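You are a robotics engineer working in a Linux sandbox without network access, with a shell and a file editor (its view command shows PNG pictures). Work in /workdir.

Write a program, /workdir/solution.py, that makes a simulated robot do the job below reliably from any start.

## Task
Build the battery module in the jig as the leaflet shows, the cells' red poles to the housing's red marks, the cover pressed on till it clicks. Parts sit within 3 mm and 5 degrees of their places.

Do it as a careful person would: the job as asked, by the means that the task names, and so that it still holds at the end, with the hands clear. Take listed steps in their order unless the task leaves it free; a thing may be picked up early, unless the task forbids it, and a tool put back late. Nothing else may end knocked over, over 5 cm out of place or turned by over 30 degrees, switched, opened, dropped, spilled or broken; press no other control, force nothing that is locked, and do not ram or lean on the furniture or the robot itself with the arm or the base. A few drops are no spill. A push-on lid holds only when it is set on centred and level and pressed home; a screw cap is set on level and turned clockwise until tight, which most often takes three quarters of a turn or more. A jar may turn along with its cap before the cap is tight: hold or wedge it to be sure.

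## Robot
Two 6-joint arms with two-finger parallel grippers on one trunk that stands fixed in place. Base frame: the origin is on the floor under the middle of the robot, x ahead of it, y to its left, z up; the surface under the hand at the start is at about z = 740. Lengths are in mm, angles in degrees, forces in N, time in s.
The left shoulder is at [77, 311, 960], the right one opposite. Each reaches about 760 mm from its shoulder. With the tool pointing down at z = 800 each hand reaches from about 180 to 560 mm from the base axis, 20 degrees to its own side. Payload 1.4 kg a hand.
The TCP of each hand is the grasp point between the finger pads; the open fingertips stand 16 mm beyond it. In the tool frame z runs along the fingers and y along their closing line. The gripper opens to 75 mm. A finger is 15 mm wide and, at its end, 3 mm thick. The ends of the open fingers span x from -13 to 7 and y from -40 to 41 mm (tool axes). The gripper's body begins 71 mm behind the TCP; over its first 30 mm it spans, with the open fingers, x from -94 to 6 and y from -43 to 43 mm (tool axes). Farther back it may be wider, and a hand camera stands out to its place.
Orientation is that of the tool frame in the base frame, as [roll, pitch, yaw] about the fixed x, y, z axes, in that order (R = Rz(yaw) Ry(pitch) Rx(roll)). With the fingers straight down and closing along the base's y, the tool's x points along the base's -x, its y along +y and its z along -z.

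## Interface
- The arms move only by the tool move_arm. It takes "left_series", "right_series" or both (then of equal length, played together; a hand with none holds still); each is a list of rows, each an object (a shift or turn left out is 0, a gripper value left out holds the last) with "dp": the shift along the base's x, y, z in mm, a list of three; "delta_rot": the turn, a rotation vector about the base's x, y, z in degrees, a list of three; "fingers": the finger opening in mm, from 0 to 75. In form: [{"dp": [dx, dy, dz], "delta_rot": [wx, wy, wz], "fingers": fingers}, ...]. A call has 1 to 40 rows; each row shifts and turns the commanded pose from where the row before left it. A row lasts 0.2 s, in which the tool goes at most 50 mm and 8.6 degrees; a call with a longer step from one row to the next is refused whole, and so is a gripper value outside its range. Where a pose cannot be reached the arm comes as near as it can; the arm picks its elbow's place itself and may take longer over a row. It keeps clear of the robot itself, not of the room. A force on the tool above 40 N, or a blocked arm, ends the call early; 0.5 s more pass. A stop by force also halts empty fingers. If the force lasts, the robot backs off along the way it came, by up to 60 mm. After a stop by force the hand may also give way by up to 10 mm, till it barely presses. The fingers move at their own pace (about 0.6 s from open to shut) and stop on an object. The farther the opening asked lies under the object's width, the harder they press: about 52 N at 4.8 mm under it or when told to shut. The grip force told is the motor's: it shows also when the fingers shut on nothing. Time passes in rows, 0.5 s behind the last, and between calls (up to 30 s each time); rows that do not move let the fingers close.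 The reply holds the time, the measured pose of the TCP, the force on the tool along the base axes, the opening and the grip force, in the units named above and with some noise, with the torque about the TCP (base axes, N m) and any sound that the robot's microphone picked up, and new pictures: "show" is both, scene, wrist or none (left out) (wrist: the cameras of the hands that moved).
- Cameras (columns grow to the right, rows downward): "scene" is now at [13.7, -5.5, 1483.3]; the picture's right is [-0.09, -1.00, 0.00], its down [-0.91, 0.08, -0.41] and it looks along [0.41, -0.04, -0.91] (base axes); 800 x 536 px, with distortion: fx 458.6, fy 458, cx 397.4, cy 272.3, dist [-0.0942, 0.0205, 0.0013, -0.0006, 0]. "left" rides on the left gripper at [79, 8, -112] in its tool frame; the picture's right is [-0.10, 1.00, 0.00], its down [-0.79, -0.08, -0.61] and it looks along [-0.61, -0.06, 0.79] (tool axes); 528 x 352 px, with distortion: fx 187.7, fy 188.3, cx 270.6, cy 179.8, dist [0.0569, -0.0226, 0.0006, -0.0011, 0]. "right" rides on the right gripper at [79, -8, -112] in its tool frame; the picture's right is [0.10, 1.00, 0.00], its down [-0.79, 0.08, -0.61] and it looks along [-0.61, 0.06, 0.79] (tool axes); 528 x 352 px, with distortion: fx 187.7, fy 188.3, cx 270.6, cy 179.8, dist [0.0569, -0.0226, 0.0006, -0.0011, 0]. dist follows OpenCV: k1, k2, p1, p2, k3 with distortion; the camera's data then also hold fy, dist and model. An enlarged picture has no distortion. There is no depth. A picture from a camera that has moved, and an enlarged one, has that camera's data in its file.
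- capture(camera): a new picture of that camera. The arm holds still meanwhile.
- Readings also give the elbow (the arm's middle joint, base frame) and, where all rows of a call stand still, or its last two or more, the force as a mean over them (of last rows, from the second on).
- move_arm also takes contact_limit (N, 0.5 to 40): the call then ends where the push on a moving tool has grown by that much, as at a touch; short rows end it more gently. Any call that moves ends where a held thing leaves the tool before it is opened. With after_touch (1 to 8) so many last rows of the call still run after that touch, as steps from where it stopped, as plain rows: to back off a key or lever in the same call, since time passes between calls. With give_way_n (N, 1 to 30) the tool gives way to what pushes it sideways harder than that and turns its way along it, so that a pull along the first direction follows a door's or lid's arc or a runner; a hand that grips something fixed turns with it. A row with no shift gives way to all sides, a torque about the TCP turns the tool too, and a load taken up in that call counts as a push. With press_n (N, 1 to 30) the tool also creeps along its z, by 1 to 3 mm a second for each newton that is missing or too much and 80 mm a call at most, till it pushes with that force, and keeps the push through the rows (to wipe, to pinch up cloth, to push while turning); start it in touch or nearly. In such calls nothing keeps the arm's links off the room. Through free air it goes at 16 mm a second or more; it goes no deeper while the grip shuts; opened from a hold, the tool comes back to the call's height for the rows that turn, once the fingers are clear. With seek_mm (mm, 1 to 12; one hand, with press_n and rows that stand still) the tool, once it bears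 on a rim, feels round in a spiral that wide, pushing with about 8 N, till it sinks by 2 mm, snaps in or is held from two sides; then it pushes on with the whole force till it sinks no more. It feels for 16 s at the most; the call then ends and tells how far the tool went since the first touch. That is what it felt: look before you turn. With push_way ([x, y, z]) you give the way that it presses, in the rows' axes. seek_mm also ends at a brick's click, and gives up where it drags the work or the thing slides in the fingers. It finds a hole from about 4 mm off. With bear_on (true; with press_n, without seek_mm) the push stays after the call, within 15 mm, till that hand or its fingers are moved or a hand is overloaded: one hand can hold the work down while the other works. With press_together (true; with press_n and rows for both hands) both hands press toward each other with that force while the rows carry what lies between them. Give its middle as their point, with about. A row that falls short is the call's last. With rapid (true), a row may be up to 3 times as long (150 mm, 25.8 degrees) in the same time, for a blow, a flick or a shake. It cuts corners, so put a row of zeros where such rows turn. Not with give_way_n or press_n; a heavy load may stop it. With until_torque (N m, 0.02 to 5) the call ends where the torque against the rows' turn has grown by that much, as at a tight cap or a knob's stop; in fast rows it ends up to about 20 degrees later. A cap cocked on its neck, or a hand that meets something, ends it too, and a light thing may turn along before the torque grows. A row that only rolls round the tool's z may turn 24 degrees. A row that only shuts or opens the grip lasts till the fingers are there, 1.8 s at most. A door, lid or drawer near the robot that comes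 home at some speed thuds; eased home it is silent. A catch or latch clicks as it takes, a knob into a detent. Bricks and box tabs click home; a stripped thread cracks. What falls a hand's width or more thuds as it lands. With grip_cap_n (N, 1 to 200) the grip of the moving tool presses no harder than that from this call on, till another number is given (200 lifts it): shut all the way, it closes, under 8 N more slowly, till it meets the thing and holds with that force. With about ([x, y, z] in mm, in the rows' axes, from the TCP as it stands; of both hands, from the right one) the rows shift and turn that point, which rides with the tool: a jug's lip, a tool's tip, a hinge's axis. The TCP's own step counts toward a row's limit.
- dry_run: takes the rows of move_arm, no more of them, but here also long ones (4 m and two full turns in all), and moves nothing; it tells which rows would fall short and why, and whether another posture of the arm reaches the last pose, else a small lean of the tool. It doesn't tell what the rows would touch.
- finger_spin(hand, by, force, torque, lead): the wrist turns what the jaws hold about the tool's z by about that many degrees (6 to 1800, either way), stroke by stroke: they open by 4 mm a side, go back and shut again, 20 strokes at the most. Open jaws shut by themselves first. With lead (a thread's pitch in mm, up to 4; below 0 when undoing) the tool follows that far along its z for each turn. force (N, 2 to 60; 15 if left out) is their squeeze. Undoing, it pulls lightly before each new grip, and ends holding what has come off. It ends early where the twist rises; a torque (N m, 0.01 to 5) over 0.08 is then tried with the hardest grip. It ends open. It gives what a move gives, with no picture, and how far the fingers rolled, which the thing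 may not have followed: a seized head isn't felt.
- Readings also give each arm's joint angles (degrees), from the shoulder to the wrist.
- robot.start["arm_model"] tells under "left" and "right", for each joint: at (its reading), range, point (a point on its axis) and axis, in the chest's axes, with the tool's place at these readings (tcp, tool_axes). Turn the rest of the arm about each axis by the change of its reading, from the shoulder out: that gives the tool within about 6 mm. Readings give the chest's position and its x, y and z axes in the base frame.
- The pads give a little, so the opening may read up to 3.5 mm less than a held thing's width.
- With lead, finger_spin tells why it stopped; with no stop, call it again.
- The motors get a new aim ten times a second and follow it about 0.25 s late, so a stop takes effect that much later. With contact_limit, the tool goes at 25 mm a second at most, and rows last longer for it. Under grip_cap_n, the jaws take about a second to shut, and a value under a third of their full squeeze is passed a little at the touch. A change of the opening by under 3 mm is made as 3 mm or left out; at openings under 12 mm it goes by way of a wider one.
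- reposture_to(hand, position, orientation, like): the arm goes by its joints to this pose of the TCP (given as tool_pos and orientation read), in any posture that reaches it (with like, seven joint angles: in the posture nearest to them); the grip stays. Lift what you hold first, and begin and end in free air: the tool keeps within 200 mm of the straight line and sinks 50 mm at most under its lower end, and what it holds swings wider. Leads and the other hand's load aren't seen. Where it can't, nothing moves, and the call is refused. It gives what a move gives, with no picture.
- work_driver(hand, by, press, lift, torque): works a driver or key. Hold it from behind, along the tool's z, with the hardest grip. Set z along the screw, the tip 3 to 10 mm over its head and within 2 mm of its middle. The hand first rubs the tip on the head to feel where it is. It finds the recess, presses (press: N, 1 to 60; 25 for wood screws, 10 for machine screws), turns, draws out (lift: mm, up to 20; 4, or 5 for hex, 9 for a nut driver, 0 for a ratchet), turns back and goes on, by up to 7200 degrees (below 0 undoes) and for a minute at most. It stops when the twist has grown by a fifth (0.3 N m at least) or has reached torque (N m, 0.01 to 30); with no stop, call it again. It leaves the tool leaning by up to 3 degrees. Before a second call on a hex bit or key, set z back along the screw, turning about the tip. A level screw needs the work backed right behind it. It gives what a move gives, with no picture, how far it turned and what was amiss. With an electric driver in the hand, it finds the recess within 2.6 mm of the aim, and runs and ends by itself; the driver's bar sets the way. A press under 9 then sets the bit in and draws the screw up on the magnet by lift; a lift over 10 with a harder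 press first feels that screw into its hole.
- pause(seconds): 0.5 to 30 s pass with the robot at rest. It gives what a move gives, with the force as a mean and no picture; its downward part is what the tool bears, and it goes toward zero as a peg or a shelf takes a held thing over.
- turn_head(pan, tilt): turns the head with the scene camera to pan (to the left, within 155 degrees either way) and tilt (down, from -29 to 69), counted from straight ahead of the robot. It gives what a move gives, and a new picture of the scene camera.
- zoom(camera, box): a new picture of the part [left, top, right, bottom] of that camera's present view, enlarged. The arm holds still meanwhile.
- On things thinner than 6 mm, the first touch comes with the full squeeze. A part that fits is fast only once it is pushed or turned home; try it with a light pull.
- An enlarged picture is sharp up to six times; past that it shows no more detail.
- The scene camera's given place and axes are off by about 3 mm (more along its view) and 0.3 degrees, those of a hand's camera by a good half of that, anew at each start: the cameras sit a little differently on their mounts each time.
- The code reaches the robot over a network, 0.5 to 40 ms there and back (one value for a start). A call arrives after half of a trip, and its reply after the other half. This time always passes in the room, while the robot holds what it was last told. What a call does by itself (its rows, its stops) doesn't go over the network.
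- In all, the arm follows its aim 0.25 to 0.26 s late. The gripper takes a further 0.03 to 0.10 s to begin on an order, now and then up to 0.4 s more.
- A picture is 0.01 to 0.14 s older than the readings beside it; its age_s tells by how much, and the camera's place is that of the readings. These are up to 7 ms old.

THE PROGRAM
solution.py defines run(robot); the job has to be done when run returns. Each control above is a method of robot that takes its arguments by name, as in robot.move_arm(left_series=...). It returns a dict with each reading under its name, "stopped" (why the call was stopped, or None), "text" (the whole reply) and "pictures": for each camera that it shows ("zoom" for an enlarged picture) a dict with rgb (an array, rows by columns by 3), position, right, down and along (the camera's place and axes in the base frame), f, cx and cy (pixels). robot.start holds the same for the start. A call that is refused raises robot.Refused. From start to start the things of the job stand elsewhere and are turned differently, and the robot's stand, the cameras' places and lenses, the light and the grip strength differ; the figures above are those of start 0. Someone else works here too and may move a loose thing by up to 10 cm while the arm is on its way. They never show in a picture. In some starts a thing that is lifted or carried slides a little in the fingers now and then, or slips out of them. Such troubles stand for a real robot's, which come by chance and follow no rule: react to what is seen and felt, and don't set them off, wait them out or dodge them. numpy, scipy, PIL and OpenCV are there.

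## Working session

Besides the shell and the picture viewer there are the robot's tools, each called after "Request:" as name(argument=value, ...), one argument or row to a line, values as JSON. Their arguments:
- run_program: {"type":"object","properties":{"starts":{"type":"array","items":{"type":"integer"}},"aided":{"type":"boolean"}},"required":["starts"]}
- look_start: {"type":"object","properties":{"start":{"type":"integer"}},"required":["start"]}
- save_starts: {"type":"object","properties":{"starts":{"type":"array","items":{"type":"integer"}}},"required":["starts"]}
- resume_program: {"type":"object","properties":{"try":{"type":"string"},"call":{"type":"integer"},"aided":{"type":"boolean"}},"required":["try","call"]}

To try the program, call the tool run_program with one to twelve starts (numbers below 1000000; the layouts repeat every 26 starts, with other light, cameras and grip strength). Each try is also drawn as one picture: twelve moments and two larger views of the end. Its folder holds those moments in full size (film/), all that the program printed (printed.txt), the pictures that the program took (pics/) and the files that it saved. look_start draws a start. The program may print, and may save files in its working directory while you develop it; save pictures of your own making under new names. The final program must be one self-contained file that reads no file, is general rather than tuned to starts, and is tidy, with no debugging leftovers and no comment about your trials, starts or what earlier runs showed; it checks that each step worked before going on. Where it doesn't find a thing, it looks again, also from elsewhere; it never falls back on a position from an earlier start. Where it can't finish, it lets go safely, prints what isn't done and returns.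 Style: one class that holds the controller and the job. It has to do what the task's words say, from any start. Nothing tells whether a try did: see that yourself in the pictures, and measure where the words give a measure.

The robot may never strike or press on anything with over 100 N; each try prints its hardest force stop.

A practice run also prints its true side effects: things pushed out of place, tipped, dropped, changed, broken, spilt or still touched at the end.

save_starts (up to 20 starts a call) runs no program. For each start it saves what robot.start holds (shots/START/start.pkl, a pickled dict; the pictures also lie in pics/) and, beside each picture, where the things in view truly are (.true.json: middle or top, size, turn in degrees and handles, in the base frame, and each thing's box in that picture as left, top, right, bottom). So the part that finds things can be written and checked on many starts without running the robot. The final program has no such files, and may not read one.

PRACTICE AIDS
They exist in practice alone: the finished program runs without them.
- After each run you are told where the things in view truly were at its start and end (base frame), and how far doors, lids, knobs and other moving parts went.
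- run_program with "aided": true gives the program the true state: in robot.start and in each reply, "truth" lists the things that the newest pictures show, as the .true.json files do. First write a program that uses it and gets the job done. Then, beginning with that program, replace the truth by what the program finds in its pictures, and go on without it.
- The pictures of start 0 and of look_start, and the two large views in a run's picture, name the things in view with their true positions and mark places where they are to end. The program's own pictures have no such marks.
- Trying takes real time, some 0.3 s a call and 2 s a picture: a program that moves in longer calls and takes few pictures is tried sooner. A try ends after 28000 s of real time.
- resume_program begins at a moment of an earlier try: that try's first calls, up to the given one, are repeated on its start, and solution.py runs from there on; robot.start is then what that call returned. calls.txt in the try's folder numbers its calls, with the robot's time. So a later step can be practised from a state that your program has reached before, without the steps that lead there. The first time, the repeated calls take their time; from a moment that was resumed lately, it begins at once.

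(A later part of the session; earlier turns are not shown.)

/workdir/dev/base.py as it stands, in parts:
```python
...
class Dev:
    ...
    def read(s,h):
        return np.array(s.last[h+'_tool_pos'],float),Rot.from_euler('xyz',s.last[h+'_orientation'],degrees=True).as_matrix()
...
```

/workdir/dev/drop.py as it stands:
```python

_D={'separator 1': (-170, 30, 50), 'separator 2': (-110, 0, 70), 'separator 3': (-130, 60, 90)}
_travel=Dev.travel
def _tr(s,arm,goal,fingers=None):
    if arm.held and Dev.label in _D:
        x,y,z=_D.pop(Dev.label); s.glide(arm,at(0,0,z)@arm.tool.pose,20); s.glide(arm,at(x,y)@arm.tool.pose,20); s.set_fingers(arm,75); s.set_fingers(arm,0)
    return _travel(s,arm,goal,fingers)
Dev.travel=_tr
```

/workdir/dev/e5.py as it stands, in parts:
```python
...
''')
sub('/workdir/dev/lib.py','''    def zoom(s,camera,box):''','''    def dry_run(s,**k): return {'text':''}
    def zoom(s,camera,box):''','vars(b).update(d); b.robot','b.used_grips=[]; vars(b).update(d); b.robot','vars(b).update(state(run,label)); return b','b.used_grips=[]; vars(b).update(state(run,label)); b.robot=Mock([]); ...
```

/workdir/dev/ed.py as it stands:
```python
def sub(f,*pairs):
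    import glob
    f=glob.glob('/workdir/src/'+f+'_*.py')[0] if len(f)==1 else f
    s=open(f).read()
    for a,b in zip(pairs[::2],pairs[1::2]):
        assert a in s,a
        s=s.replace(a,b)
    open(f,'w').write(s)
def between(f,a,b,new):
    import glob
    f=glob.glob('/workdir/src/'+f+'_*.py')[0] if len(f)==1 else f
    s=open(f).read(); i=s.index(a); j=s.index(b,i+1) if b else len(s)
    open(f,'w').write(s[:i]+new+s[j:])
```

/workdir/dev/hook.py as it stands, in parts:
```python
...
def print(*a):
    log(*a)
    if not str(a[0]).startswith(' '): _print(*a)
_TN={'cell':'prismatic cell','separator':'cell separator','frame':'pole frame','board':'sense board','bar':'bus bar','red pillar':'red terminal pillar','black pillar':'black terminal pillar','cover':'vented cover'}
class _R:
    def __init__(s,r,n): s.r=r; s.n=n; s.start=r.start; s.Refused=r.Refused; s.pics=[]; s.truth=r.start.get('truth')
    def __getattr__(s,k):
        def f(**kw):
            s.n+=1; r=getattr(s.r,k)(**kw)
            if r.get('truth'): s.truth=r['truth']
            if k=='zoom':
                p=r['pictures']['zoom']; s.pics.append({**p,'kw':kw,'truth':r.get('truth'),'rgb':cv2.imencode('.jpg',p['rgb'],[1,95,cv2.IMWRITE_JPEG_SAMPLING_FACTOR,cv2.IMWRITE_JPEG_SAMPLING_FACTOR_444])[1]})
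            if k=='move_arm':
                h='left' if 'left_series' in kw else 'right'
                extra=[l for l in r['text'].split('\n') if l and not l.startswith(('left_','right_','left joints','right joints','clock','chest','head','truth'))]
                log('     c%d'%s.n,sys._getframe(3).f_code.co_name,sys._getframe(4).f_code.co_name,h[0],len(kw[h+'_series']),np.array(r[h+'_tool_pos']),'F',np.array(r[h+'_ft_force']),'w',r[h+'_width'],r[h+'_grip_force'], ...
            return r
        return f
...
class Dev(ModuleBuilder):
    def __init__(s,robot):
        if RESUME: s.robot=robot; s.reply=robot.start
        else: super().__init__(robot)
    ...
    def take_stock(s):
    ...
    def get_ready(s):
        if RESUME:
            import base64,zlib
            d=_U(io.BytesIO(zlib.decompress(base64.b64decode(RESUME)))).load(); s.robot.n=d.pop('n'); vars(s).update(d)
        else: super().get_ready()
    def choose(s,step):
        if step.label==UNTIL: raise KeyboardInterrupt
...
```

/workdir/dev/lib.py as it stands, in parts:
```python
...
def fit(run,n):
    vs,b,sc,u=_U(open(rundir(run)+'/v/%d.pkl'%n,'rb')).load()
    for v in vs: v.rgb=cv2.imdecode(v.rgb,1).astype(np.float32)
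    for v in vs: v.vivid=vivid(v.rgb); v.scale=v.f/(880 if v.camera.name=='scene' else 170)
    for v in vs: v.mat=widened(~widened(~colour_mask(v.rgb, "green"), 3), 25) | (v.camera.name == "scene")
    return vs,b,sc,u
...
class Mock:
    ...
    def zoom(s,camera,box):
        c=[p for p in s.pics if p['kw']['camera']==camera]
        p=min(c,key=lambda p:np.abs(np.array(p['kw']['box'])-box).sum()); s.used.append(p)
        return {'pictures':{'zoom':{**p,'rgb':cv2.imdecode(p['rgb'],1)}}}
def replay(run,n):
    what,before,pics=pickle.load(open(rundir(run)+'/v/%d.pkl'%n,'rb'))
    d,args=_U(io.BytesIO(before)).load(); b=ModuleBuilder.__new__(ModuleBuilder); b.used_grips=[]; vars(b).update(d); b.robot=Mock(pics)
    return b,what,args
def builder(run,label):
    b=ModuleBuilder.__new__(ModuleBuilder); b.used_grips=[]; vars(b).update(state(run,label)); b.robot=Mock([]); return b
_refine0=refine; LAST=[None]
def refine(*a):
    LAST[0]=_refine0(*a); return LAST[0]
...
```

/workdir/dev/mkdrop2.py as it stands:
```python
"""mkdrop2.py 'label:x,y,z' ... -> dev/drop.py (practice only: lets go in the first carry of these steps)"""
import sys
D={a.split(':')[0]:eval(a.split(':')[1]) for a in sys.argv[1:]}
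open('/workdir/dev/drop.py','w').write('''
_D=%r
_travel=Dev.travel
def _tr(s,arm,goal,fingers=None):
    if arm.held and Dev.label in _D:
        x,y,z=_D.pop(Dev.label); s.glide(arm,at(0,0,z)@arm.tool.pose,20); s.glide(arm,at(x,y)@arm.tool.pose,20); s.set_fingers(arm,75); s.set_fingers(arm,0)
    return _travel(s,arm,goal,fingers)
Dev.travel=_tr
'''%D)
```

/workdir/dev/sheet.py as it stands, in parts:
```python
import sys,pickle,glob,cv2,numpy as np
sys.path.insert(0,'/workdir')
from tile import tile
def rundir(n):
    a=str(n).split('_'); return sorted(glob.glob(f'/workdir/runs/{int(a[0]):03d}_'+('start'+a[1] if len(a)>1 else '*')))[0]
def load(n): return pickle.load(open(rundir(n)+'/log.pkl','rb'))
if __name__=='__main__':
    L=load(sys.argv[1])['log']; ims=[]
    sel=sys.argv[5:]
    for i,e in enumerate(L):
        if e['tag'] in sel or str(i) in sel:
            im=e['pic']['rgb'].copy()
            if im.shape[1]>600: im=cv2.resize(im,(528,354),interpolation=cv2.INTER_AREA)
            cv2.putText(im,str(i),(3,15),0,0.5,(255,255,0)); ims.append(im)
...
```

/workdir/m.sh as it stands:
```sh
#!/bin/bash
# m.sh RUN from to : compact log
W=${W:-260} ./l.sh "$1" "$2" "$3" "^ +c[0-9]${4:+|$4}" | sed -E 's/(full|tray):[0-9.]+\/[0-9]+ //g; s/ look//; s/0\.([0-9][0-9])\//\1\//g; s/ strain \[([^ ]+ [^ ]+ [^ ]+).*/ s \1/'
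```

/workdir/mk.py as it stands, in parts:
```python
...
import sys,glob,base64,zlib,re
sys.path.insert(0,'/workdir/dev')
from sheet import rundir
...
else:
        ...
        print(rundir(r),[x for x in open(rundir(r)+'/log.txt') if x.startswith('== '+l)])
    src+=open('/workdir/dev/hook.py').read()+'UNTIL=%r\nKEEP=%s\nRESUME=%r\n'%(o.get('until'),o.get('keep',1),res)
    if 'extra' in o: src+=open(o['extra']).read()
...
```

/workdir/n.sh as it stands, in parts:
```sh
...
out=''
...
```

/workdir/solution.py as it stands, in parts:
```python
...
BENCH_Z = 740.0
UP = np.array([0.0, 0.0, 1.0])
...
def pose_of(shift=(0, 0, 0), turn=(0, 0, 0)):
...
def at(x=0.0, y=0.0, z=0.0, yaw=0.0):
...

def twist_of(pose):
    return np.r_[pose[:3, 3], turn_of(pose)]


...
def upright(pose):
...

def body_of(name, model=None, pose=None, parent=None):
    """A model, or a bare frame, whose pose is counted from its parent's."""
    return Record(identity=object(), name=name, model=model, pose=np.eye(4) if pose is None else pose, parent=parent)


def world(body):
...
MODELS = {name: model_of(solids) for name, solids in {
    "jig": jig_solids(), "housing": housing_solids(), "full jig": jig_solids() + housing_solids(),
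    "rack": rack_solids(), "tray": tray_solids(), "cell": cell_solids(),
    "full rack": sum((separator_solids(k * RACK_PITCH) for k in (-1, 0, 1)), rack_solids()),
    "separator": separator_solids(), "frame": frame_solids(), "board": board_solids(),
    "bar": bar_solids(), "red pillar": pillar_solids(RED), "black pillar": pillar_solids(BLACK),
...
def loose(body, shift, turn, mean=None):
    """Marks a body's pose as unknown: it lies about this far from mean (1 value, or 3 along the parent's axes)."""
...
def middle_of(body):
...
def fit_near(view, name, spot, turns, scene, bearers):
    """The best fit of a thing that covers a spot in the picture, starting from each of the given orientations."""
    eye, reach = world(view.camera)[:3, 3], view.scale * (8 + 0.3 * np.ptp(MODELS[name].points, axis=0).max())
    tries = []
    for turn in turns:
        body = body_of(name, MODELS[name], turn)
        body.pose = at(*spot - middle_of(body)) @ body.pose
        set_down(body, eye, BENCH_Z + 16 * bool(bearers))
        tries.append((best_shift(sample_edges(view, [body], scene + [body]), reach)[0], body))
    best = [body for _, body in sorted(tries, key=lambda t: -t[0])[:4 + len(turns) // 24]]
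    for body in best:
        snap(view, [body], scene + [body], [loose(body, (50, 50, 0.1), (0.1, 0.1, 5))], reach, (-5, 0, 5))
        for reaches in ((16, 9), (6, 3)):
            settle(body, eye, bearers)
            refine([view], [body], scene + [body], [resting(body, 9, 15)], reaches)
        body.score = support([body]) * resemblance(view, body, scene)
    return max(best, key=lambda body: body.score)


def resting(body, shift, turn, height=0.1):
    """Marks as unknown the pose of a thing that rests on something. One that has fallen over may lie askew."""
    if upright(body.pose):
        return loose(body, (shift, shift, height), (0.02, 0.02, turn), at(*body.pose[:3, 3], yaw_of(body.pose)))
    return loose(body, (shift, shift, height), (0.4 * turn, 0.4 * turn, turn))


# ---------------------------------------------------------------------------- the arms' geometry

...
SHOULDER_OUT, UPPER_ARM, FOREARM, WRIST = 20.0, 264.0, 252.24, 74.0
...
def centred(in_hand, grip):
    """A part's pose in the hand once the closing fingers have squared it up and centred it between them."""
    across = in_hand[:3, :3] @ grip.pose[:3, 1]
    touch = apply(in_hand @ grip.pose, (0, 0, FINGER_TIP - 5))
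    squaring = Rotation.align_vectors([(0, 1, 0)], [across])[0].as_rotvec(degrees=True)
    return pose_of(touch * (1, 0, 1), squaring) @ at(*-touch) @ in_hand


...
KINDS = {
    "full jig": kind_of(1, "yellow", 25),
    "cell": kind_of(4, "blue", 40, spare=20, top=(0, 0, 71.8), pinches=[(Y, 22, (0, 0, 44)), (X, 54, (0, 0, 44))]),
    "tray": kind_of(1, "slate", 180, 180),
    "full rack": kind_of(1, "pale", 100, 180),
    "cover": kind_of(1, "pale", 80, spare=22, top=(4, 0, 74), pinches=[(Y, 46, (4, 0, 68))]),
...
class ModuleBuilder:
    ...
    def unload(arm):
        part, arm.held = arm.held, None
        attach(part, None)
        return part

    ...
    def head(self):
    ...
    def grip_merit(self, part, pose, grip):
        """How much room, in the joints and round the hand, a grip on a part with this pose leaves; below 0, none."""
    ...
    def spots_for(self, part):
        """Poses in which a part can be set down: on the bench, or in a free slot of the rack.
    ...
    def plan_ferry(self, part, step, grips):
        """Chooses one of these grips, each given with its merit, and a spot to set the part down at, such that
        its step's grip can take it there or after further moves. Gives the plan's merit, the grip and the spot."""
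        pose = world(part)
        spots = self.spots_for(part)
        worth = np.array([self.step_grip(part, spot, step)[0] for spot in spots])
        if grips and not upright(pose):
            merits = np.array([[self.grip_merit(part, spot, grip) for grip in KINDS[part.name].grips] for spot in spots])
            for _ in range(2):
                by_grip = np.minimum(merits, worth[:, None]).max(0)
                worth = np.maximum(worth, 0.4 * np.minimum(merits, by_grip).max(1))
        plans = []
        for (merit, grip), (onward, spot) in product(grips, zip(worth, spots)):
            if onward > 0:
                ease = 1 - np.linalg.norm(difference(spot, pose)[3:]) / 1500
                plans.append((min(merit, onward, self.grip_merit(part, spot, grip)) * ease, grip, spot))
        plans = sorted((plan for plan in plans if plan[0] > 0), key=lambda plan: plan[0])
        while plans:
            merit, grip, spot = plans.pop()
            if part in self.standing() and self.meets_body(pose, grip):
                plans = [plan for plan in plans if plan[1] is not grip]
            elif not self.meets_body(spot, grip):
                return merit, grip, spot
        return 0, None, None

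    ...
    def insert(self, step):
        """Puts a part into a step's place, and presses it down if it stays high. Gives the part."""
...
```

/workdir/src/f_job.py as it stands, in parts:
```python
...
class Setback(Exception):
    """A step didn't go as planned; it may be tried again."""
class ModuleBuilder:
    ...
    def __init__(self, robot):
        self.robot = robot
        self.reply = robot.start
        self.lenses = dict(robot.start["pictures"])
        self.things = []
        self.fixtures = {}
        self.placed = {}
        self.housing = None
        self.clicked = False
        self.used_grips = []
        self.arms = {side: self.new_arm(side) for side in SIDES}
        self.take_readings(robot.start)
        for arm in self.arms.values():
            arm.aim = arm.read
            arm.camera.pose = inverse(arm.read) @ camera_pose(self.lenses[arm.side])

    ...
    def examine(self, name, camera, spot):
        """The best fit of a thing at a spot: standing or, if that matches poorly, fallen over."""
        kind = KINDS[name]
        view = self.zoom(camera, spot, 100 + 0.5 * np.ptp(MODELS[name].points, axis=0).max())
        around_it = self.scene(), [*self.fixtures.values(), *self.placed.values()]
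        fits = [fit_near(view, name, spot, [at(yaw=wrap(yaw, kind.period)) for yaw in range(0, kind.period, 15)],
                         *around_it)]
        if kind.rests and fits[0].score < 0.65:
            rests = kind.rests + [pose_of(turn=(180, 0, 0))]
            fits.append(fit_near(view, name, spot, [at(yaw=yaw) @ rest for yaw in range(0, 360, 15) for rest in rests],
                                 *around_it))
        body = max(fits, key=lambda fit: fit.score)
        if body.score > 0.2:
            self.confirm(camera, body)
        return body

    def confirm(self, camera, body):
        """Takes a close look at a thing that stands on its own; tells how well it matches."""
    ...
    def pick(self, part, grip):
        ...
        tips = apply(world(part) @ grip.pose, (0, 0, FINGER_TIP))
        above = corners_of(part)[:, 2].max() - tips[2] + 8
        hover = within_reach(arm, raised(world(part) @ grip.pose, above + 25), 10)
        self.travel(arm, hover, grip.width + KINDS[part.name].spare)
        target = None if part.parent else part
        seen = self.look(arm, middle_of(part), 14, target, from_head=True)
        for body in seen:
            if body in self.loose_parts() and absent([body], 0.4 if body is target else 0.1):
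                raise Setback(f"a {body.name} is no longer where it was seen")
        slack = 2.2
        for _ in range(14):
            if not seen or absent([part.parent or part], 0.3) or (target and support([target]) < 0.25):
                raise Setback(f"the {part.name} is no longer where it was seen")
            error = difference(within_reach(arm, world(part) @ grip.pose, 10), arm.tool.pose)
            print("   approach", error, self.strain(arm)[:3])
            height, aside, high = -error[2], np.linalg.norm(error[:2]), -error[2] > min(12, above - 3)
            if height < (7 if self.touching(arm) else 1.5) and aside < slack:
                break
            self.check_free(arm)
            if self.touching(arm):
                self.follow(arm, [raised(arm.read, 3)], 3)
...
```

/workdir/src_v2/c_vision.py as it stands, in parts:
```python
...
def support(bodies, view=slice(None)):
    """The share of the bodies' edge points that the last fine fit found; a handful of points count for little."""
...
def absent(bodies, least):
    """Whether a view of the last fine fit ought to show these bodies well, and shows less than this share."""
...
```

```bash
cd /workdir; cat > /tmp/e.py <<'EOF'
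import sys; sys.path.insert(0,'/workdir/dev')
from ed import *
between('c','def resting(',None,'''def resting(body, shift, turn, height=0.1):
    """Marks as unknown the pose of a thing that rests on something: square on one of its faces, or askew."""
    if body.askew:
        return loose(body, (shift, shift, height), (0.4 * turn, 0.4 * turn, turn))
    axes, middle = np.r_[body.pose[:3, :3].T, -body.pose[:3, :3].T], body.pose[:3, 3]
    square = pose_of(middle, turn_between(axes[axes[:, 2].argmax()], UP)) @ at(*-middle) @ body.pose
    return loose(body, (shift, shift, height), (0.02, 0.02, turn), square)
''')
sub('c','''[:4 + len(turns) // 24]]
''','''[:4 + len(turns) // 24]]
    best += [body_of(name, body.model, body.pose, askew=True) for body in best if not upright(body.pose)]
''','''    return max(best, key=lambda body: body.score)''','''    return max(best, key=lambda body: body.score - 0.12 * body.askew)''')
sub('a','''def body_of(name, model=None, pose=None, parent=None):''','''def body_of(name, model=None, pose=None, parent=None, askew=False):''',
'''    return Record(identity=object(), name=name, model=model, pose=np.eye(4) if pose is None else pose, parent=parent)''',
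'''    pose = np.eye(4) if pose is None else pose
    return Record(identity=object(), name=name, model=model, pose=pose, parent=parent, askew=askew)''',
'''def twist_of(''','''def turn_between(start, end):
    """The least turn that takes one direction to another."""
    return Rotation.align_vectors([end], [start])[0].as_rotvec(degrees=True)


def twist_of(''')
sub('e','''    squaring = Rotation.align_vectors([(0, 1, 0)], [across])[0].as_rotvec(degrees=True)
    return pose_of(touch * (1, 0, 1), squaring) @''','''    return pose_of(touch * (1, 0, 1), turn_between(across, Y)) @''')
sub('f','''        part, arm.held = arm.held, None
''','''        part, arm.held = arm.held, None
        part.askew = False
''')
sub('/workdir/dev/lib.py','''b.robot=Mock(pics)
''','''b.robot=Mock(pics)
    for t in b.things: t.askew=getattr(t,'askew',False)
''','''b.robot=Mock([]); return b''','''b.robot=Mock([])
    for t in b.things: t.askew=getattr(t,'askew',False)
    return b''')
sub('/workdir/dev/hook.py','''vars(s).update(d)
''','''vars(s).update(d)
            for t in s.things: t.askew=getattr(t,'askew',False)
''')
EOF
python /tmp/e.py; python mk.py final; sed -n '752,760p' solution.py | awk 'length>120'; awk 'length>120' solution.py
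cat > dev/t46.py <<'EOF'
from lib import *
exec(open('/workdir/dev/hook.py').read().split('_TN=')[1].split('class _R')[0].join(['_TN=','']))
def vs(b,truth):
    c=[t for t in truth if t['name']==_TN.get(b.name) and 'centre' in t]
    if not c: return ''
    t=min(c,key=lambda t:np.linalg.norm(middle_of(b)-t['centre']))
    return 'T%s'%np.r_[middle_of(b)-t['centre'],t.get('tilt',0)].round(0)
for a in sys.argv[1:]:
    run,n=a.split(':'); b,what,args=replay(run,int(n)); b.park=lambda *a:None
    def outl(b=b):
        for x in (520,280): yield [b.zoom(b.head(), (x, y, BENCH_Z), 360) for y in (230, -230)]
    b.outlooks=outl
    t0=time.time(); b.take_stock()
    truth=[t for p in b.robot.pics for t in ((p['truth'].get('things') if isinstance(p['truth'],dict) else p['truth']) or [])]
    print(a,'%.0fs'%(time.time()-t0),'missing',list(filter(b.missing,KINDS)))
    for t in b.things:
        if not upright(world(t)): print('   ',t.name,middle_of(t).round(),'askew'*t.askew,'zaxis',t.pose[:3,2],'up',t.pose[2,:3],'%.2f'%t.score,vs(t,truth))
EOF
cd dev; python t46.py 36_40:8 36_40:49 36_40:64 36_40:78 36_40:93 36_40:125; cd ..; grep -l "has cell.* 90.\]" runs/03*/log.txt
```

```text
    elbow = np.arccos(np.clip((far ** 2 + high ** 2 - UPPER_ARM ** 2 - FOREARM ** 2) / (2 * UPPER_ARM * FOREARM), -1, 1))
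            merits = np.array([[self.grip_merit(part, spot, grip) for grip in KINDS[part.name].grips] for spot in spots])
36_40:8 3s missing []
    separator [451. 125. 742.]  zaxis [-0.01 -1.   -0.  ] up [-0.  1. -0.] 0.91 T[-1. -4. -0. 90.]
36_40:49 4s missing []
    separator [451. 125. 742.]  zaxis [ 0.01  1.   -0.  ] up [ 0.  1. -0.] 0.92 T[-1. -4. -0. 90.]
    separator [509. 264. 749.] askew zaxis [-0.99 -0.05  0.14] up [-0.1   0.98  0.14] 0.91 T[-6. -7.  7. 90.]
36_40:64 28s missing []
    separator [509. 264. 749.] askew zaxis [-0.99 -0.04  0.14] up [-0.09  0.99  0.14] 0.91 T[-6. -7.  7. 90.]
    separator [389. -27. 743.] askew zaxis [ 0.56  0.79 -0.24] up [ 0.2  -0.95 -0.24] 0.67 T[-2. -3.  1. 90.]
36_40:78 29s missing []
    separator [510. 264. 748.] askew zaxis [ 0.99  0.05 -0.14] up [-0.1  -0.99 -0.14] 0.76 T[-5. -7.  6. 90.]
    separator [409. -31. 743.] askew zaxis [ 0.95 -0.3  -0.03] up [ 0.09 -1.   -0.03] 0.68 T[-2. -3.  1. 90.]
36_40:93 34s missing []
    separator [509. 264. 749.] askew zaxis [-0.99 -0.04  0.14] up [-0.1   0.99  0.14] 0.91 T[-6. -7.  7. 90.]
    separator [361.  -4. 742.]  zaxis [-0.49 -0.87  0.  ] up [-0.  1.  0.] 0.68 T[ 0. -3. -0. 90.]
36_40:125 4s missing []
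    separator [354. -98. 754.] askew zaxis [-0.86 -0.42  0.29] up [-0.15 -0.95  0.29] 0.84 T[-6. -0. 12. 90.]
    separator [509. 264. 749.] askew zaxis [-0.99 -0.04  0.14] up [-0.09  0.99  0.14] 0.91 T[-6. -7.  7. 90.]
runs/030_start0/log.txt
runs/031_start15/log.txt
runs/031_start32/log.txt
runs/034_start38/log.txt
runs/034_start56/log.txt
```

```bash
cd /workdir; cat > /tmp/e.py <<'EOF'
import sys; sys.path.insert(0,'/workdir/dev')
from ed import *
sub('c','''    best += [body_of(name, body.model, body.pose, askew=True) for body in best if not upright(body.pose)]
''','''    if size.min() > 5:
        best += [body_of(name, body.model, body.pose, askew=True) for body in best if not upright(body.pose)]
''','''    """The best fit of a thing that covers a spot in the picture, starting from each of the given orientations."""
    eye, reach = world(view.camera)[:3, 3], view.scale * (8 + 0.3 * np.ptp(MODELS[name].points, axis=0).max())
''','''    """The best fit of a thing that covers a spot in the picture, starting from each of the given orientations.
    A thick thing that has fallen over may also lie askew."""
    size = np.ptp(MODELS[name].points, axis=0)
    eye, reach = world(view.camera)[:3, 3], view.scale * (8 + 0.3 * size.max())
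''')
sub('d','''    elbow = np.arccos(np.clip((far ** 2 + high ** 2 - UPPER_ARM ** 2 - FOREARM ** 2) / (2 * UPPER_ARM * FOREARM), -1, 1))
''','''    stretch = (far ** 2 + high ** 2 - UPPER_ARM ** 2 - FOREARM ** 2) / (2 * UPPER_ARM * FOREARM)
    elbow = np.arccos(np.clip(stretch, -1, 1))
''')
sub('f','''            merits = np.array([[self.grip_merit(part, spot, grip) for grip in KINDS[part.name].grips] for spot in spots])
''','''            merits = np.array([[self.grip_merit(part, spot, grip) for grip in kind.grips] for spot in spots])
''','''        pose = world(part)
        spots = self.spots_for(part)
''','''        pose, kind, spots = world(part), KINDS[part.name], self.spots_for(part)
''')
EOF
python /tmp/e.py; python mk.py final; awk 'length>120' solution.py; cd dev; python t46.py 36_40:49 36_40:64 36_40:78 36_40:93 36_40:125; cd ..; for r in 030_start0 031_start15 031_start32 034_start38 034_start56; do echo $r; grep "stock\|has cell.* [3-9][0-9].\]" runs/$r/log.txt | cut -c1-140; done
```

```text
36_40:49 13s missing []
    separator [451. 125. 742.]  zaxis [ 0.01  1.   -0.  ] up [ 0.  1. -0.] 0.92 T[-1. -4. -0. 90.]
    separator [514. 266. 742.]  zaxis [-0.02 -1.    0.  ] up [-0.  1.  0.] 0.69 T[-1. -5. -0. 90.]
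36_40:64 41s missing []
    separator [514. 266. 742.]  zaxis [ 0.02  1.   -0.  ] up [-0. -1. -0.] 0.69 T[-1. -5. -0. 90.]
    separator [390. -26. 742.]  zaxis [-0.86  0.5  -0.  ] up [-0.03 -1.   -0.  ] 0.50 T[-1. -2. -0. 90.]
36_40:78 24s missing []
    separator [514. 266. 742.]  zaxis [-0.03 -1.    0.  ] up [-0.  1.  0.] 0.69 T[-1. -5. -0. 90.]
    separator [409. -31. 742.]  zaxis [ 0.95 -0.31 -0.  ] up [-0.  1. -0.] 0.66 T[-2. -3. -0. 90.]
36_40:93 28s missing []
    separator [514. 266. 742.]  zaxis [-0.02 -1.    0.  ] up [-0.  1.  0.] 0.69 T[-1. -5. -0. 90.]
    separator [361.  -4. 742.]  zaxis [-0.49 -0.87  0.  ] up [-0.  1.  0.] 0.68 T[ 0. -3. -0. 90.]
36_40:125 37s missing []
    separator [514. 266. 742.]  zaxis [-0.02 -1.    0.  ] up [-0.  1.  0.] 0.69 T[-1. -5. -0. 90.]
    separator [ 359. -100.  742.]  zaxis [ 0.51 -0.86  0.  ] up [ 0. -1.  0.] 0.45 T[-1. -2. -0. 90.]
030_start0
      #1 stock 56 pictures
      #8 stock 19 pictures
      #109 stock 17 pictures
   has cell [368.7  29.  751.6 -90.1   9.8  -9.9] cell:0.96/131 T[ 2. -1.  0. 44. 90.]
      #173 stock 15 pictures
031_start15
      #1 stock 63 pictures
      #12 stock 19 pictures
   has cell [388.4 107.9 751.  -76.3 -56.2  57.1] cell:0.95/124 T[   1.    0.    0. -143.   90.]
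      #154 stock 15 pictures
031_start32
      #1 stock 36 pictures
      #91 stock 17 pictures
   has cell [367.5 229.9 750.9  75.7 -56.4 -57. ] cell:0.82/116 T[  -6.   -4.    0. -149.   90.]
      #164 stock 15 pictures
034_start38
      #1 stock 43 pictures
      #148 stock 16 pictures
   has cell [291.  -64.1 750.9  63.  -76.8 -77.1] cell:0.88/126 T[  -8.   -3.    0. -170.   90.]
      #150 stock 15 pictures
   has cell [291.  -64.  751.   63.4 -76.6 -77.4] cell:0.92/127 T[ -8.  -3.   0. 156.  90.]
      #152 stock 15 pictures
   has cell [291.1 -64.  750.9  63.5 -76.7 -77.4] cell:0.89/128 T[ -8.  -3.   0. 157.  90.]
      #154 stock 15 pictures
   has cell [291.  -64.  750.9  63.4 -76.7 -77.4] cell:0.89/129 T[ -8.  -3.   0. 158.  90.]
      #156 stock 15 pictures
   has cell [291.  -64.  751.   63.4 -76.6 -77.4] cell:0.89/130 T[ -8.  -3.   0. 157.  90.]
034_start56
      #1 stock 37 pictures
      #39 stock 28 pictures
   has cell [541.4 129.  751.6 -85.9 -31.4  30.9] cell:0.91/112 T[ -2.  -5.   1. 133.  90.]
      #148 stock 18 pictures
      #253 stock 14 pictures
      #254 stock 14 pictures
      #255 stock 14 pictures
      #256 stock 14 pictures
      #257 stock 14 pictures
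```

```bash
cd /workdir/dev; python t46.py 30_0:109 31_15:12 31_32:91 34_38:148 34_56:39 2>&1 | tail -20; cd ..; python mk.py final; cp solution.py /workdir/final_v1.py
```

```text
30_0:109 4s missing []
    cell [378.  70. 751.]  zaxis [ 0.21  0.98 -0.  ] up [ 0. -1. -0.] 0.83 T[ 2. -1.  0. 90.]
31_15:12 5s missing []
    cell [348. 120. 751.]  zaxis [-0.96  0.29  0.  ] up [-0. -1.  0.] 0.79 T[ 1.  0. -0. 90.]
31_32:91 25s missing []
    cell [327. 218. 751.]  zaxis [-0.96 -0.29  0.  ] up [0. 1. 0.] 0.74 T[-6. -4. -0. 90.]
34_38:148 4s missing []
    cell [249. -56. 751.]  zaxis [-0.98  0.19  0.  ] up [-0.  1.  0.] 0.82 T[-8. -3. -0. 90.]
34_56:39 27s missing []
    cell [515. 162. 751.]  zaxis [-0.64  0.77 -0.  ] up [ 0. -1. -0.] 0.73 T[-1. -5.  0. 90.]
    separator [786. 168. 742.]  zaxis [1.  0.1 0. ] up [ 0. -1.  0.] 0.57 T[-3. -6. -0. 90.]
```

Request:
run_program(
  starts=[38],
)

```text
start 38: the program ran to its end; ended at 1566 s after 1777 calls; force stops 0; side effects: none; picture: runs/037_start38/film.png
truly, at the start (base frame, mm): prismatic cell middle [514.0, 306.0, 783.0], turned -124.0 degrees; prismatic cell middle [418.0, 182.0, 783.0], turned -115.0 degrees; prismatic cell middle [529.0, 207.0, 783.0], turned -63.0 degrees; prismatic cell middle [533.0, 78.0, 783.0], turned -70.0 degrees; cell separator middle [620.0, 231.0, 777.0], turned -90.0 degrees; cell separator middle [620.0, 184.0, 777.0], turned -90.0 degrees; cell separator middle [620.0, 139.0, 777.0], turned -90.0 degrees; pole frame middle [616.0, -198.0, 746.0], turned -71.0 degrees; sense board middle [529.0, -245.0, 762.0], turned -90.0 degrees; bus bar middle [482.0, -228.0, 757.0], turned -97.0 degrees; bus bar middle [486.0, -292.0, 757.0], turned -74.0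 degrees; bus bar middle [482.0, -369.0, 757.0], turned -82.0 degrees; red terminal pillar middle [529.0, -330.0, 764.0], turned -90.0 degrees; black terminal pillar middle [529.0, -380.0, 764.0], turned -90.0 degrees; vented cover middle [675.0, -410.0, 777.0], turned -64.0 degrees; four-cell housing middle [515.0, -50.0, 799.0], turned -90.0 degrees
truly, at the end (base frame, mm): prismatic cell middle [516.0, -63.0, 795.0], turned -90.0 degrees; prismatic cell middle [516.0, -91.0, 795.0], turned 90.0 degrees; prismatic cell middle [516.0, -37.0, 795.0], turned 90.0 degrees; prismatic cell middle [516.0, -9.0, 795.0], turned -90.0 degrees; cell separator middle [516.0, -77.0, 793.0], turned -90.0 degrees; cell separator middle [516.0, -50.0, 793.0], turned -90.0 degrees; cell separator middle [516.0, -23.0, 793.0], turned -90.0 degrees; pole frame middle [516.0, -51.0, 830.0], turned 90.0 degrees; sense board middle [516.0, -51.0, 834.0], turned -90.0 degrees; bus bar middle [533.0, -23.0, 836.0], turned -90.0 degrees; bus bar middle [533.0, -77.0, 836.0], turned -90.0 degrees; bus bar middle [500.0, -50.0, 836.0], turned -90.0 degrees; red terminal pillar middle [499.0, -10.0, 844.0], turned 9.0 degrees; black terminal pillar middle [498.0, -91.0, 844.0], turned 12.0 degrees; vented cover middle [515.0, -50.0, 829.0], turned -90.0 degrees
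cell 3: the cell slipped out of the fingers
The module is built and its cover has clicked.
```

View /workdir/runs/037_start38/film.png

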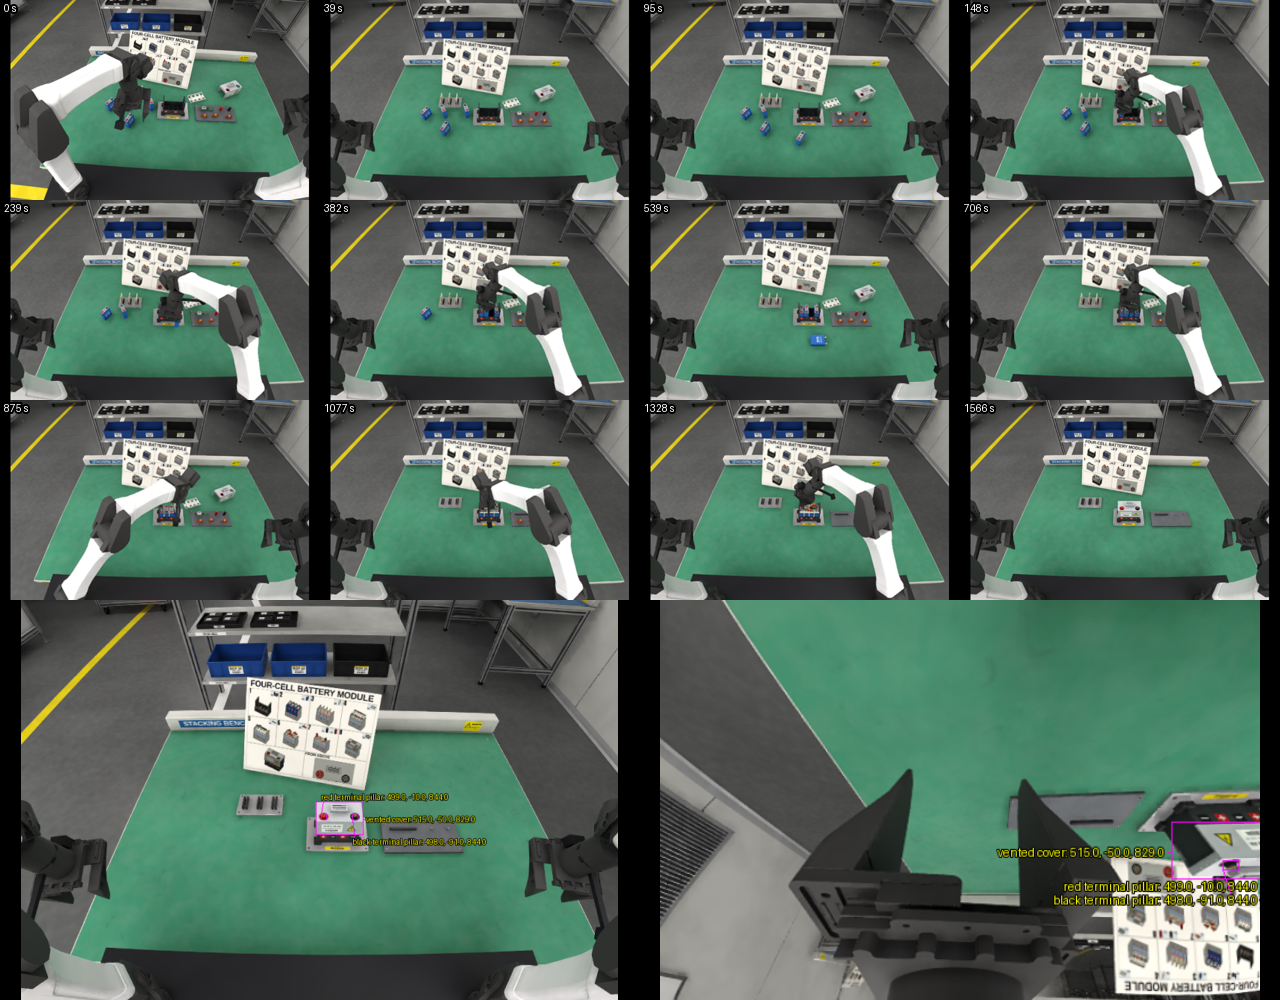

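```bash
cd /workdir; python dev/mkdrop2.py 'separator 1:-170,30,50' 'separator 2:-110,80,50'; python mk.py dev "from=34_40:separator 1" until=frame extra=dev/drop.py
```

```text
/workdir/runs/034_start40 ['== separator 1 call 562 t 969\n']
```

```bash
cd /workdir; tail -12 solution.py | cut -c1-200
```

```text
    log('real',time.time()-_T0)
UNTIL='frame'
KEEP=1
RESUME='eJzVfHk8Vev+/2ab53ksc5Ix8xTrycw2S4MkM9s8loraKOPuFO1UmnSaJGOiQtaqkAqpJKJMmWMTdYT47W04p3Ov2u73du/rd9cf1n7W+qy13p/3+/N8nrFwNCctbVALRwxBBk8X4BUU7hVOIP+mDffwCvJa+MkQEhyOjcAGBxHwfEGRgSH7FHd7BId5KQZG

_D={'separator 1': (-170, 30, 50), 'separator 2': (-110, 80, 50)}
_travel=Dev.travel
def _tr(s,arm,goal,fingers=None):
    if arm.held and Dev.label in _D:
        x,y,z=_D.pop(Dev.label); s.glide(arm,at(0,0,z)@arm.tool.pose,20); s.glide(arm,at(x,y)@arm.tool.pose,20); s.set_fingers(arm,75); s.set_fingers(arm,0)
    return _travel(s,arm,goal,fingers)
Dev.travel=_tr
```

Request:
resume_program(
  try="034_start40",
  call=562,
  aided=true,
)

```text
start 40: the program ran to its end; ended at 720 s after 282 calls; force stops 0; side effects: none; picture: runs/038_start40/film.png
truly, at the start (base frame, mm): prismatic cell middle [496.0, 274.0, 783.0], turned -116.0 degrees; prismatic cell middle [434.0, 214.0, 783.0], turned -69.0 degrees; prismatic cell middle [426.0, 148.0, 783.0], turned -108.0 degrees; prismatic cell middle [397.0, -6.0, 783.0], turned -110.0 degrees; cell separator middle [620.0, 231.0, 777.0], turned -90.0 degrees; cell separator middle [620.0, 184.0, 777.0], turned -90.0 degrees; cell separator middle [620.0, 139.0, 777.0], turned -90.0 degrees; pole frame middle [632.0, -203.0, 746.0], turned -81.0 degrees; sense board middle [529.0, -245.0, 762.0], turned -90.0 degrees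; bus bar middle [479.0, -236.0, 757.0], turned -96.0 degrees; bus bar middle [486.0, -309.0, 757.0], turned -68.0 degrees; bus bar middle [479.0, -367.0, 757.0], turned -90.0 degrees; red terminal pillar middle [529.0, -330.0, 764.0], turned -90.0 degrees; black terminal pillar middle [529.0, -380.0, 764.0], turned -90.0 degrees; vented cover middle [617.0, -403.0, 777.0], turned -91.0 degrees
truly, at the end (base frame, mm): prismatic cell middle [516.0, -63.0, 795.0], turned -90.0 degrees; prismatic cell middle [516.0, -36.0, 795.0], turned 90.0 degrees; prismatic cell middle [515.0, -90.0, 795.0], turned 90.0 degrees; prismatic cell middle [516.0, -9.0, 795.0], turned -90.0 degrees; cell separator middle [599.0, 367.0, 742.0], turned -67.0 degrees; cell separator middle [514.0, -22.0, 793.0], turned -89.0 degrees; cell separator middle [500.0, 107.0, 742.0], turned -67.0 degrees; pole frame middle [632.0, -203.0, 746.0], turned -81.0 degrees; sense board middle [529.0, -245.0, 762.0], turned -90.0 degrees; bus bar middle [479.0, -236.0, 757.0], turned -96.0 degrees; bus bar middle [486.0, -309.0, 757.0], turned -68.0 degrees; bus bar middle [479.0, -367.0, 757.0], turned -90.0 degrees; red terminal pillar middle [529.0, -330.0, 764.0], turned -90.0 degrees; black terminal pillar middle [529.0, -380.0, 764.0], turned -90.0 degrees; vented cover middle [617.0, -403.0, 777.0], turned -91.0 degrees
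separator 1: the separator slipped out of the fingers
separator 2: the separator slipped out of the fingers
separator 2: a separator is no longer where it was seen
separator 2: a separator is no longer where it was seen
separator 2: a separator is no longer where it was seen
separator 2: a separator is no longer where it was seen
separator 2: a separator is no longer where it was seen
Not done: separator 2, separator 3, frame, board, bar 1, bar 3, bar 2, red pillar, black pillar, cover
```

```bash
cd /workdir; ./n.sh 38_40 'separator 1' 'zzz' 'examine|has [^s]' | cut -c1-220 | head -150
```

```text
== separator 1 call 563 t 0
#1 choose [617.7 135.3 747.7 0.9 -0 0 ] left merit 14.1 q [19.7 50.8 65.4 23.7 -13.7 14.3] 0.1s
#2 d14 sepa:80/57 tool[-2 -5 -3 0 1 0]  a[5.6 2.3 -40.9 0.8 -2 0.2] [0 0 0.]
#3 d4 sepa:79/20  a[-1.9 4.2 -19 1.1 0.2 0.4] [2.3 -4.6 1 ]
#4 d4 sepa:68/21 | a[-0.3 0.8 -15.7 0 0.1 0.4] [-0.3 0.1 -2.8]
#5 d4 sepa:64/21 | a[0.3 -0.4 -7.6 -0.2 0.1 0.2] [-0.5 0.5 2.2]
#6 d4 sepa:57/42 | a[-0.1 -0.3 -0.4 -0.3 0.2 0.1] [-0.1 1 1.9]
#7 d8 sepa*:87/42 tool[0 0 -2 0 0 0] T[-3 -5 -1 -0 2.]
separator 1: the separator slipped out of the fingers
#8 stock 15 pictures
has separator [617.4 180.1 747.7 1.9 0 0.1] sepa:80/50 T[-3 -5 -0 0 2.]
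has separator [617.8 225.1 747.7 -1.8 -0 0.2] sepa:70/49 T[-2 -5 -0 0 2.]
has separator [489.2 130.5 741.8 -20.3 116.6 -116.6] sepa:92/74 T[-1 -4 -0 75 90.]
#9 choose [617.4 180.1 747.7 1.9 0 0.1] left merit 14.1 q [15.1 48.1 70.6 20.6 -11.5 10.2] 0.0s
#10 d14 sepa:71/45  a[0.8 -0.7 -45.8 0.1 -0.7 0.3] [0 0 0.]
#11 d4 sepa:80/51 tool[0 2 0 0 0 0]  a[-3.8 0.7 -21.4 0.2 0.5 0.4] [3.3 -2.8 2.8]
#12 d4 sepa:80/52 | a[-0.5 0.2 -15.9 0.1 0 0.5] [-0.5 0.1 -2.7]
#13 d4 sepa:81/50 | a[-0.3 -0 -7.5 -0.2 -0.3 0.3] [-0.4 0.1 1.9]
#14 d4 sepa:72/46 | a[-1.1 0.3 -0.8 -0.2 -0 0.3] [0.5 0.3 2.4]
#15 d8 sepa*:84/33 tool[0 0 -2 0 0 0] T[-3 -5 -1 -0 3.]
#16 d12 sepa*:78/28 part[-3 0 2 0 0 -1] T[2 -2 -3 -0 2.] b[-0.2 -1.3 -0.9 -0.8 -1.1 -0 ] [0 0 0.] l[0 -1.3 -85.9 -0.8 -1.1 -0.1] s 0 0 0
#17 d3 sepa*:72/25 tool[0 1 -2 0 0 0] T[2 -3 -1 -0 2.] l[0.2 -2.5 -74.4 -1.7 -0.7 0.1] s 0.2 0.1 -2.5
#18 d3 sepa*:72/21 T[1 -2 -3 -0 1.] l[-1.2 -1.3 -70 -0.8 0.1 0 ] s 0.2 0.1 -1
#19 d3 sepa*:74/23 T[2 -3 -2 0 1.] l[-0.3 -1.7 -67.3 -0.3 0.3 -0.3] s 0.3 1 -0.1
#20 d3 sepa*:71/20 T[2 -3 -2 0 1.] l[-1.2 -0.8 -67.7 -0.2 0.6 -0.4] s 0.1 0.2 0.9
#21 d3 sepa*:55/18 T[2 -3 -2 0 1.] l[-1.3 -0.7 -65.4 -0.1 0.7 -0.4] s 0.1 0 0.4
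#22 d3 sepa*:67/32 T[3 -4 -0 0 1.] l[-1 0 -64.2 0.1 0.8 -0.3] s 0.2 -0.2 0.4
#23 d3 sepa*:66/31 T[2 -3 -1 0 1.] l[-0.3 0.4 -62.2 0.2 0.8 -0.2] s 0.1 -0 -0.1
#24 d3 sepa*:61/34 T[2 -4 -2 0 1.] l[-0.3 0.8 -62.4 0.2 0.8 -0.1] s 0.3 -0 0.5
#25 d3 sepa*:61/34 tool[-1 -2 0 0 0 0] T[2 -3 -1 -0 1.] l[1 1.8 -61.3 0.5 0.5 0.1] s 0.2 0.2 0.7
#26 d3 sepa*:63/31 T[3 -4 -2 -0 0.] l[1.5 0.7 -60 0.4 0.3 0.2] s -0.9 -0.2 0.5
#27 d3 sepa*:50/22 T[3 -3 -2 0 0.] l[0.6 -0.6 -59.9 0.4 0.3 -0.1] s -0.8 0.8 1.4
#28 d3 sepa*:63/31 T[2 -3 -2 0 1.] l[-0.3 0 -59.5 0.6 0.5 -0.1] s -1.2 0.1 2.7
#29 d3 sepa*:62/33 T[2 -3 -2 0 1.] l[-0.7 0.4 -56.7 0.7 0.6 -0.1] s -0.5 0 2.6
#30 d3 sepa*:57/26 T[2 -3 -1 0 1.] l[-0.4 0 -53.2 0.7 0.6 -0.2] s -0.5 -0.1 2.5
#31 d3 sepa*:54/24 T[2 -3 -2 0 1.] l[-0.1 -0.3 -49.7 0.6 0.6 -0.2] s -0.1 0.3 2.2
#32 d3 sepa*:52/23 T[2 -3 -1 0 1.] l[-0.3 0.1 -47.3 0.8 0.8 -0.1] s -0 0.2 3.2
#33 d3 sepa*:55/18 T[1 -3 -1 -1 1.] l[-0.7 0.4 -42.2 0.7 1.1 0.7] s -0.6 -0.9 0.9
#34 d3 sepa*:38/30 T[2 -3 -2 -0 0.] l[-2.1 1.3 -40.8 0.8 1.3 0.1] s 1.4 -1.2 3.5
#35 d3 sepa*:42/32 T[2 -3 -2 0 0.] l[-1.5 1.1 -40 0.6 1.2 0 ] s 2.4 -1.3 3.9
#36 d3 sepa*:58/27 T[3 -3 -2 -1 0.] l[-1 0.8 -38.4 0.9 1 0.7] s 2.9 -1.4 4.6
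#37 d3 sepa*:58/27 T[2 -3 -2 -1 1.] l[-0.2 0.6 -33.4 0.4 0.5 0.6] s 2.7 -2.2 3.8
#38 d3 sepa*:76/21 T[1 -3 -1 0 1.] l[1.6 -0.5 -29.3 0.1 -0 -0.4] s 0.7 -3.1 3.7
#39 d3 sepa*:72/21 T[2 -3 -1 0 2.] l[2.1 -0.6 -26.2 0.1 -0.2 -0.5] s 0.2 -1.7 2.6
#40 d3 sepa*:82/40 part[0 -1 0 2 0 2] T[1 -5 -2 -2 1.] l[0.4 1.9 -25.9 -0.1 0 2.3] s 0.1 -2.4 3
#41 d3 sepa*:70/23 part[0 1 0 -1 0 -2] T[1 -4 -2 -1 1.] l[-0.5 0.1 -25.4 0.3 0 0 ] s 0.8 -2.7 3.8
#42 d3 sepa*:72/21 T[2 -3 -2 -1 1.] l[-1.8 -0.3 -23 0.4 0.1 -0.5] s 1.9 -2.6 5.2
#43 d3 sepa*:72/21 T[2 -4 -2 -1 1.] l[-1.8 -0 -19.8 0.6 0.3 -0.3] s 3 -2.6 3.4
#44 d4 sepa:86/40 tool[-1 -1 -3 0 0 0] part[-2 0 -1 0 0 -1] T[-1 -4 -1 -2 0.] placed [-1.7 -0.1 -0.7 0 0 -0.7] 0.8636363636363636
== separator 2 call 710 t 228
#45 choose [617.3 225 747.7 -1.9 -0 0.2] left merit 14.3 q [8.3 45.6 75.6 16.9 -4.3 7.6] 0.1s
#46 d14 sepa:79/90  a[1.1 1.6 -44.6 0.5 -0.6 -0.9] [0 0 0.]
#47 d4 sepa:87/42 | a[-1.7 1.9 -19 0.3 0.5 0.3] [1.3 -1 0.1]
#48 d4 sepa:78/41 | a[1 1.3 -4.1 0 -0.1 0.5] [-1 -1.4 -1.2]
#49 d4 sepa:80/41 | a[0.3 1 -1.1 0 -0 0.6] [-0.6 -0.8 -0.6]
#50 d8 sepa*:78/37 tool[0 2 -2 0 0 0] part[-2 0 0 0 1 0] T[-1 -4 0 -0 2.]
separator 2: the separator slipped out of the fingers
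#51 stock 15 pictures
has separator [513.5 -25.7 763.5 -0.1 -0 -0.5] sepa:86/40 T[-1 -4 -1 -2 0.]
has separator [489.2 130.5 741.8 -20.3 116.6 -116.6] sepa:92/74 T[-1 -4 -0 75 90.]
has separator [575.3 349.2 740 -0 0 -61.2] sepa:71/72 T[-24 -18 27 -84 90.]
#52 choose [575.3 349.2 740 -0 0 -61.2] left merit 13.6 q [-15 55.3 54.8 57.8 40.5 -71.7] 0.1s
#53 d14 sepa:53/120 T[-24 -18 27 -84 90.]
separator 2: a separator is no longer where it was seen
#54 stock 13 pictures
has separator [513.5 -25.7 763.5 -0.1 -0 -0.5] sepa:86/40 T[-1 -4 -1 -2 0.]
has separator [575 349.1 740.5 -0 0 -61 ] sepa:70/72 T[-24 -18 27 -84 90.]
has separator [489.2 130.5 741.8 -20.3 116.6 -116.6] sepa:92/74 T[-1 -4 -0 75 90.]
#55 choose [575 349.1 740.5 -0 0 -61 ] left merit 13.6 q [-15 55 55.3 57.4 40.5 -71.4] 0.0s
#56 d14 sepa:55/133 T[-25 -18 28 -83 90.]
separator 2: a separator is no longer where it was seen
#57 stock 13 pictures
has separator [513.5 -25.7 763.5 -0.1 -0 -0.5] sepa:86/40 T[-1 -4 -1 -2 0.]
has separator [574.6 348.7 741 -0 0 -61.5] sepa:70/72 T[-24 -18 28 -84 90.]
has separator [508.6 76.2 741.8 -89.1 -15.3 15.3] sepa:92/75 T[-1 -4 -0 -89 90.]
#58 choose [574.6 348.7 741 -0 0 -61.5] left merit 13.6 q [-15 55.2 54.8 58.2 40.6 -72.1] 0.1s
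#59 d14 sepa:47/135 T[-25 -18 28 -84 90.]
separator 2: a separator is no longer where it was seen
#60 stock 13 pictures
has separator [513.5 -25.7 763.5 -0.1 -0 -0.5] sepa:86/40 T[-1 -4 -1 -2 0.]
has separator [574.4 348.7 741.2 -0 0 -61.1] sepa:67/72 T[-25 -18 28 -84 90.]
has separator [508.6 76.2 741.8 -89.1 -15.3 15.3] sepa:92/75 T[-1 -4 -0 -89 90.]
#61 choose [574.4 348.7 741.2 -0 0 -61.1] left merit 13.6 q [-15 54.9 55.3 57.6 40.5 -71.6] 0.1s
#62 d14 sepa:48/136 T[-25 -19 29 -84 90.]
separator 2: a separator is no longer where it was seen
#63 stock 13 pictures
has separator [513.5 -25.7 763.5 -0.1 -0 -0.5] sepa:86/40 T[-1 -4 -1 -2 0.]
has separator [574 348.3 741.8 -0 0 -61 ] sepa:64/72 T[-25 -19 29 -84 90.]
has separator [489.2 130.5 741.8 -20.3 116.6 -116.6] sepa:92/74 T[-1 -4 -0 75 90.]
#64 choose [574 348.3 741.8 -0 0 -61 ] left merit 13.6 q [-14.9 54.6 55.7 57.4 40.5 -71.4] 0.0s
#65 d14 sepa:52/128 tool[1 -3 -1 0 0 0] T[-25 -18 28 -84 90.]
separator 2: a separator is no longer where it was seen
Not done: separator 2, separator 3, frame, board, bar 1, bar 3, bar 2, red pillar, black pillar, cover
real 414.0086147785187
```

```bash
cd /workdir; cat > /tmp/e.py <<'EOF'
import sys; sys.path.insert(0,'/workdir/dev')
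from ed import *
sub('f','''        self.used_grips = []
        self.arms =''','''        self.used_grips = []
        self.refuted = []
        self.arms =''',
'''        if kind.rests and fits[0].score < 0.65:''','''        if kind.rests and self.trust(fits[0]) < 0.65:''',
'''        body = max(fits, key=lambda fit: fit.score)
        if body.score > 0.2:
            self.confirm(camera, body)
        return body
''','''        body = max(fits, key=self.trust)
        if body.score > 0.2:
            self.confirm(camera, body)
        return body

    def trust(self, fit):
        """A fit's score, less for each time that a hand's camera has shown such a fit to be wrong."""
        return fit.score * 0.8 ** sum(np.linalg.norm(middle_of(fit) - middle_of(body)) < 15
                                      and upright(fit.pose) == upright(world(body)) for body in self.refuted)

    def refute(self, body):
        self.things.remove(body)
        self.refuted.append(body)
        raise Setback(f"a {body.name} isn't where it was seen before")
''',
'''                raise Setback(f"a {body.name} is no longer where it was seen")''','''                self.refute(body)''',
'''            if not seen or absent([part.parent or part], 0.3) or (target and support([target]) < 0.25):
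                raise Setback(f"the {part.name} is no longer where it was seen")''','''            if not seen or absent([part.parent or part], 0.3) or (target and support([target]) < 0.25):
                self.refute(part)''')
sub('/workdir/dev/lib.py','b.used_grips=[];','b.used_grips=[]; b.refuted=[];')
sub('/workdir/dev/hook.py','''s.robot=robot; s.reply=robot.start''','''s.robot=robot; s.reply=robot.start; s.refuted=[]''')
EOF
python /tmp/e.py; python mk.py dev "from=34_40:separator 1" until=frame extra=dev/drop.py; grep -h "no longer" runs/03[0-4]*/log.txt | sort | uniq -c
```

```text
/workdir/runs/034_start40 ['== separator 1 call 562 t 969\n']
      1 bar 1: a bar is no longer where it was seen
      1 bar 2: a bar is no longer where it was seen
      1 bar 3: a bar is no longer where it was seen
      2 frame: a frame is no longer where it was seen
      2 frame: the frame is no longer where it was seen
```

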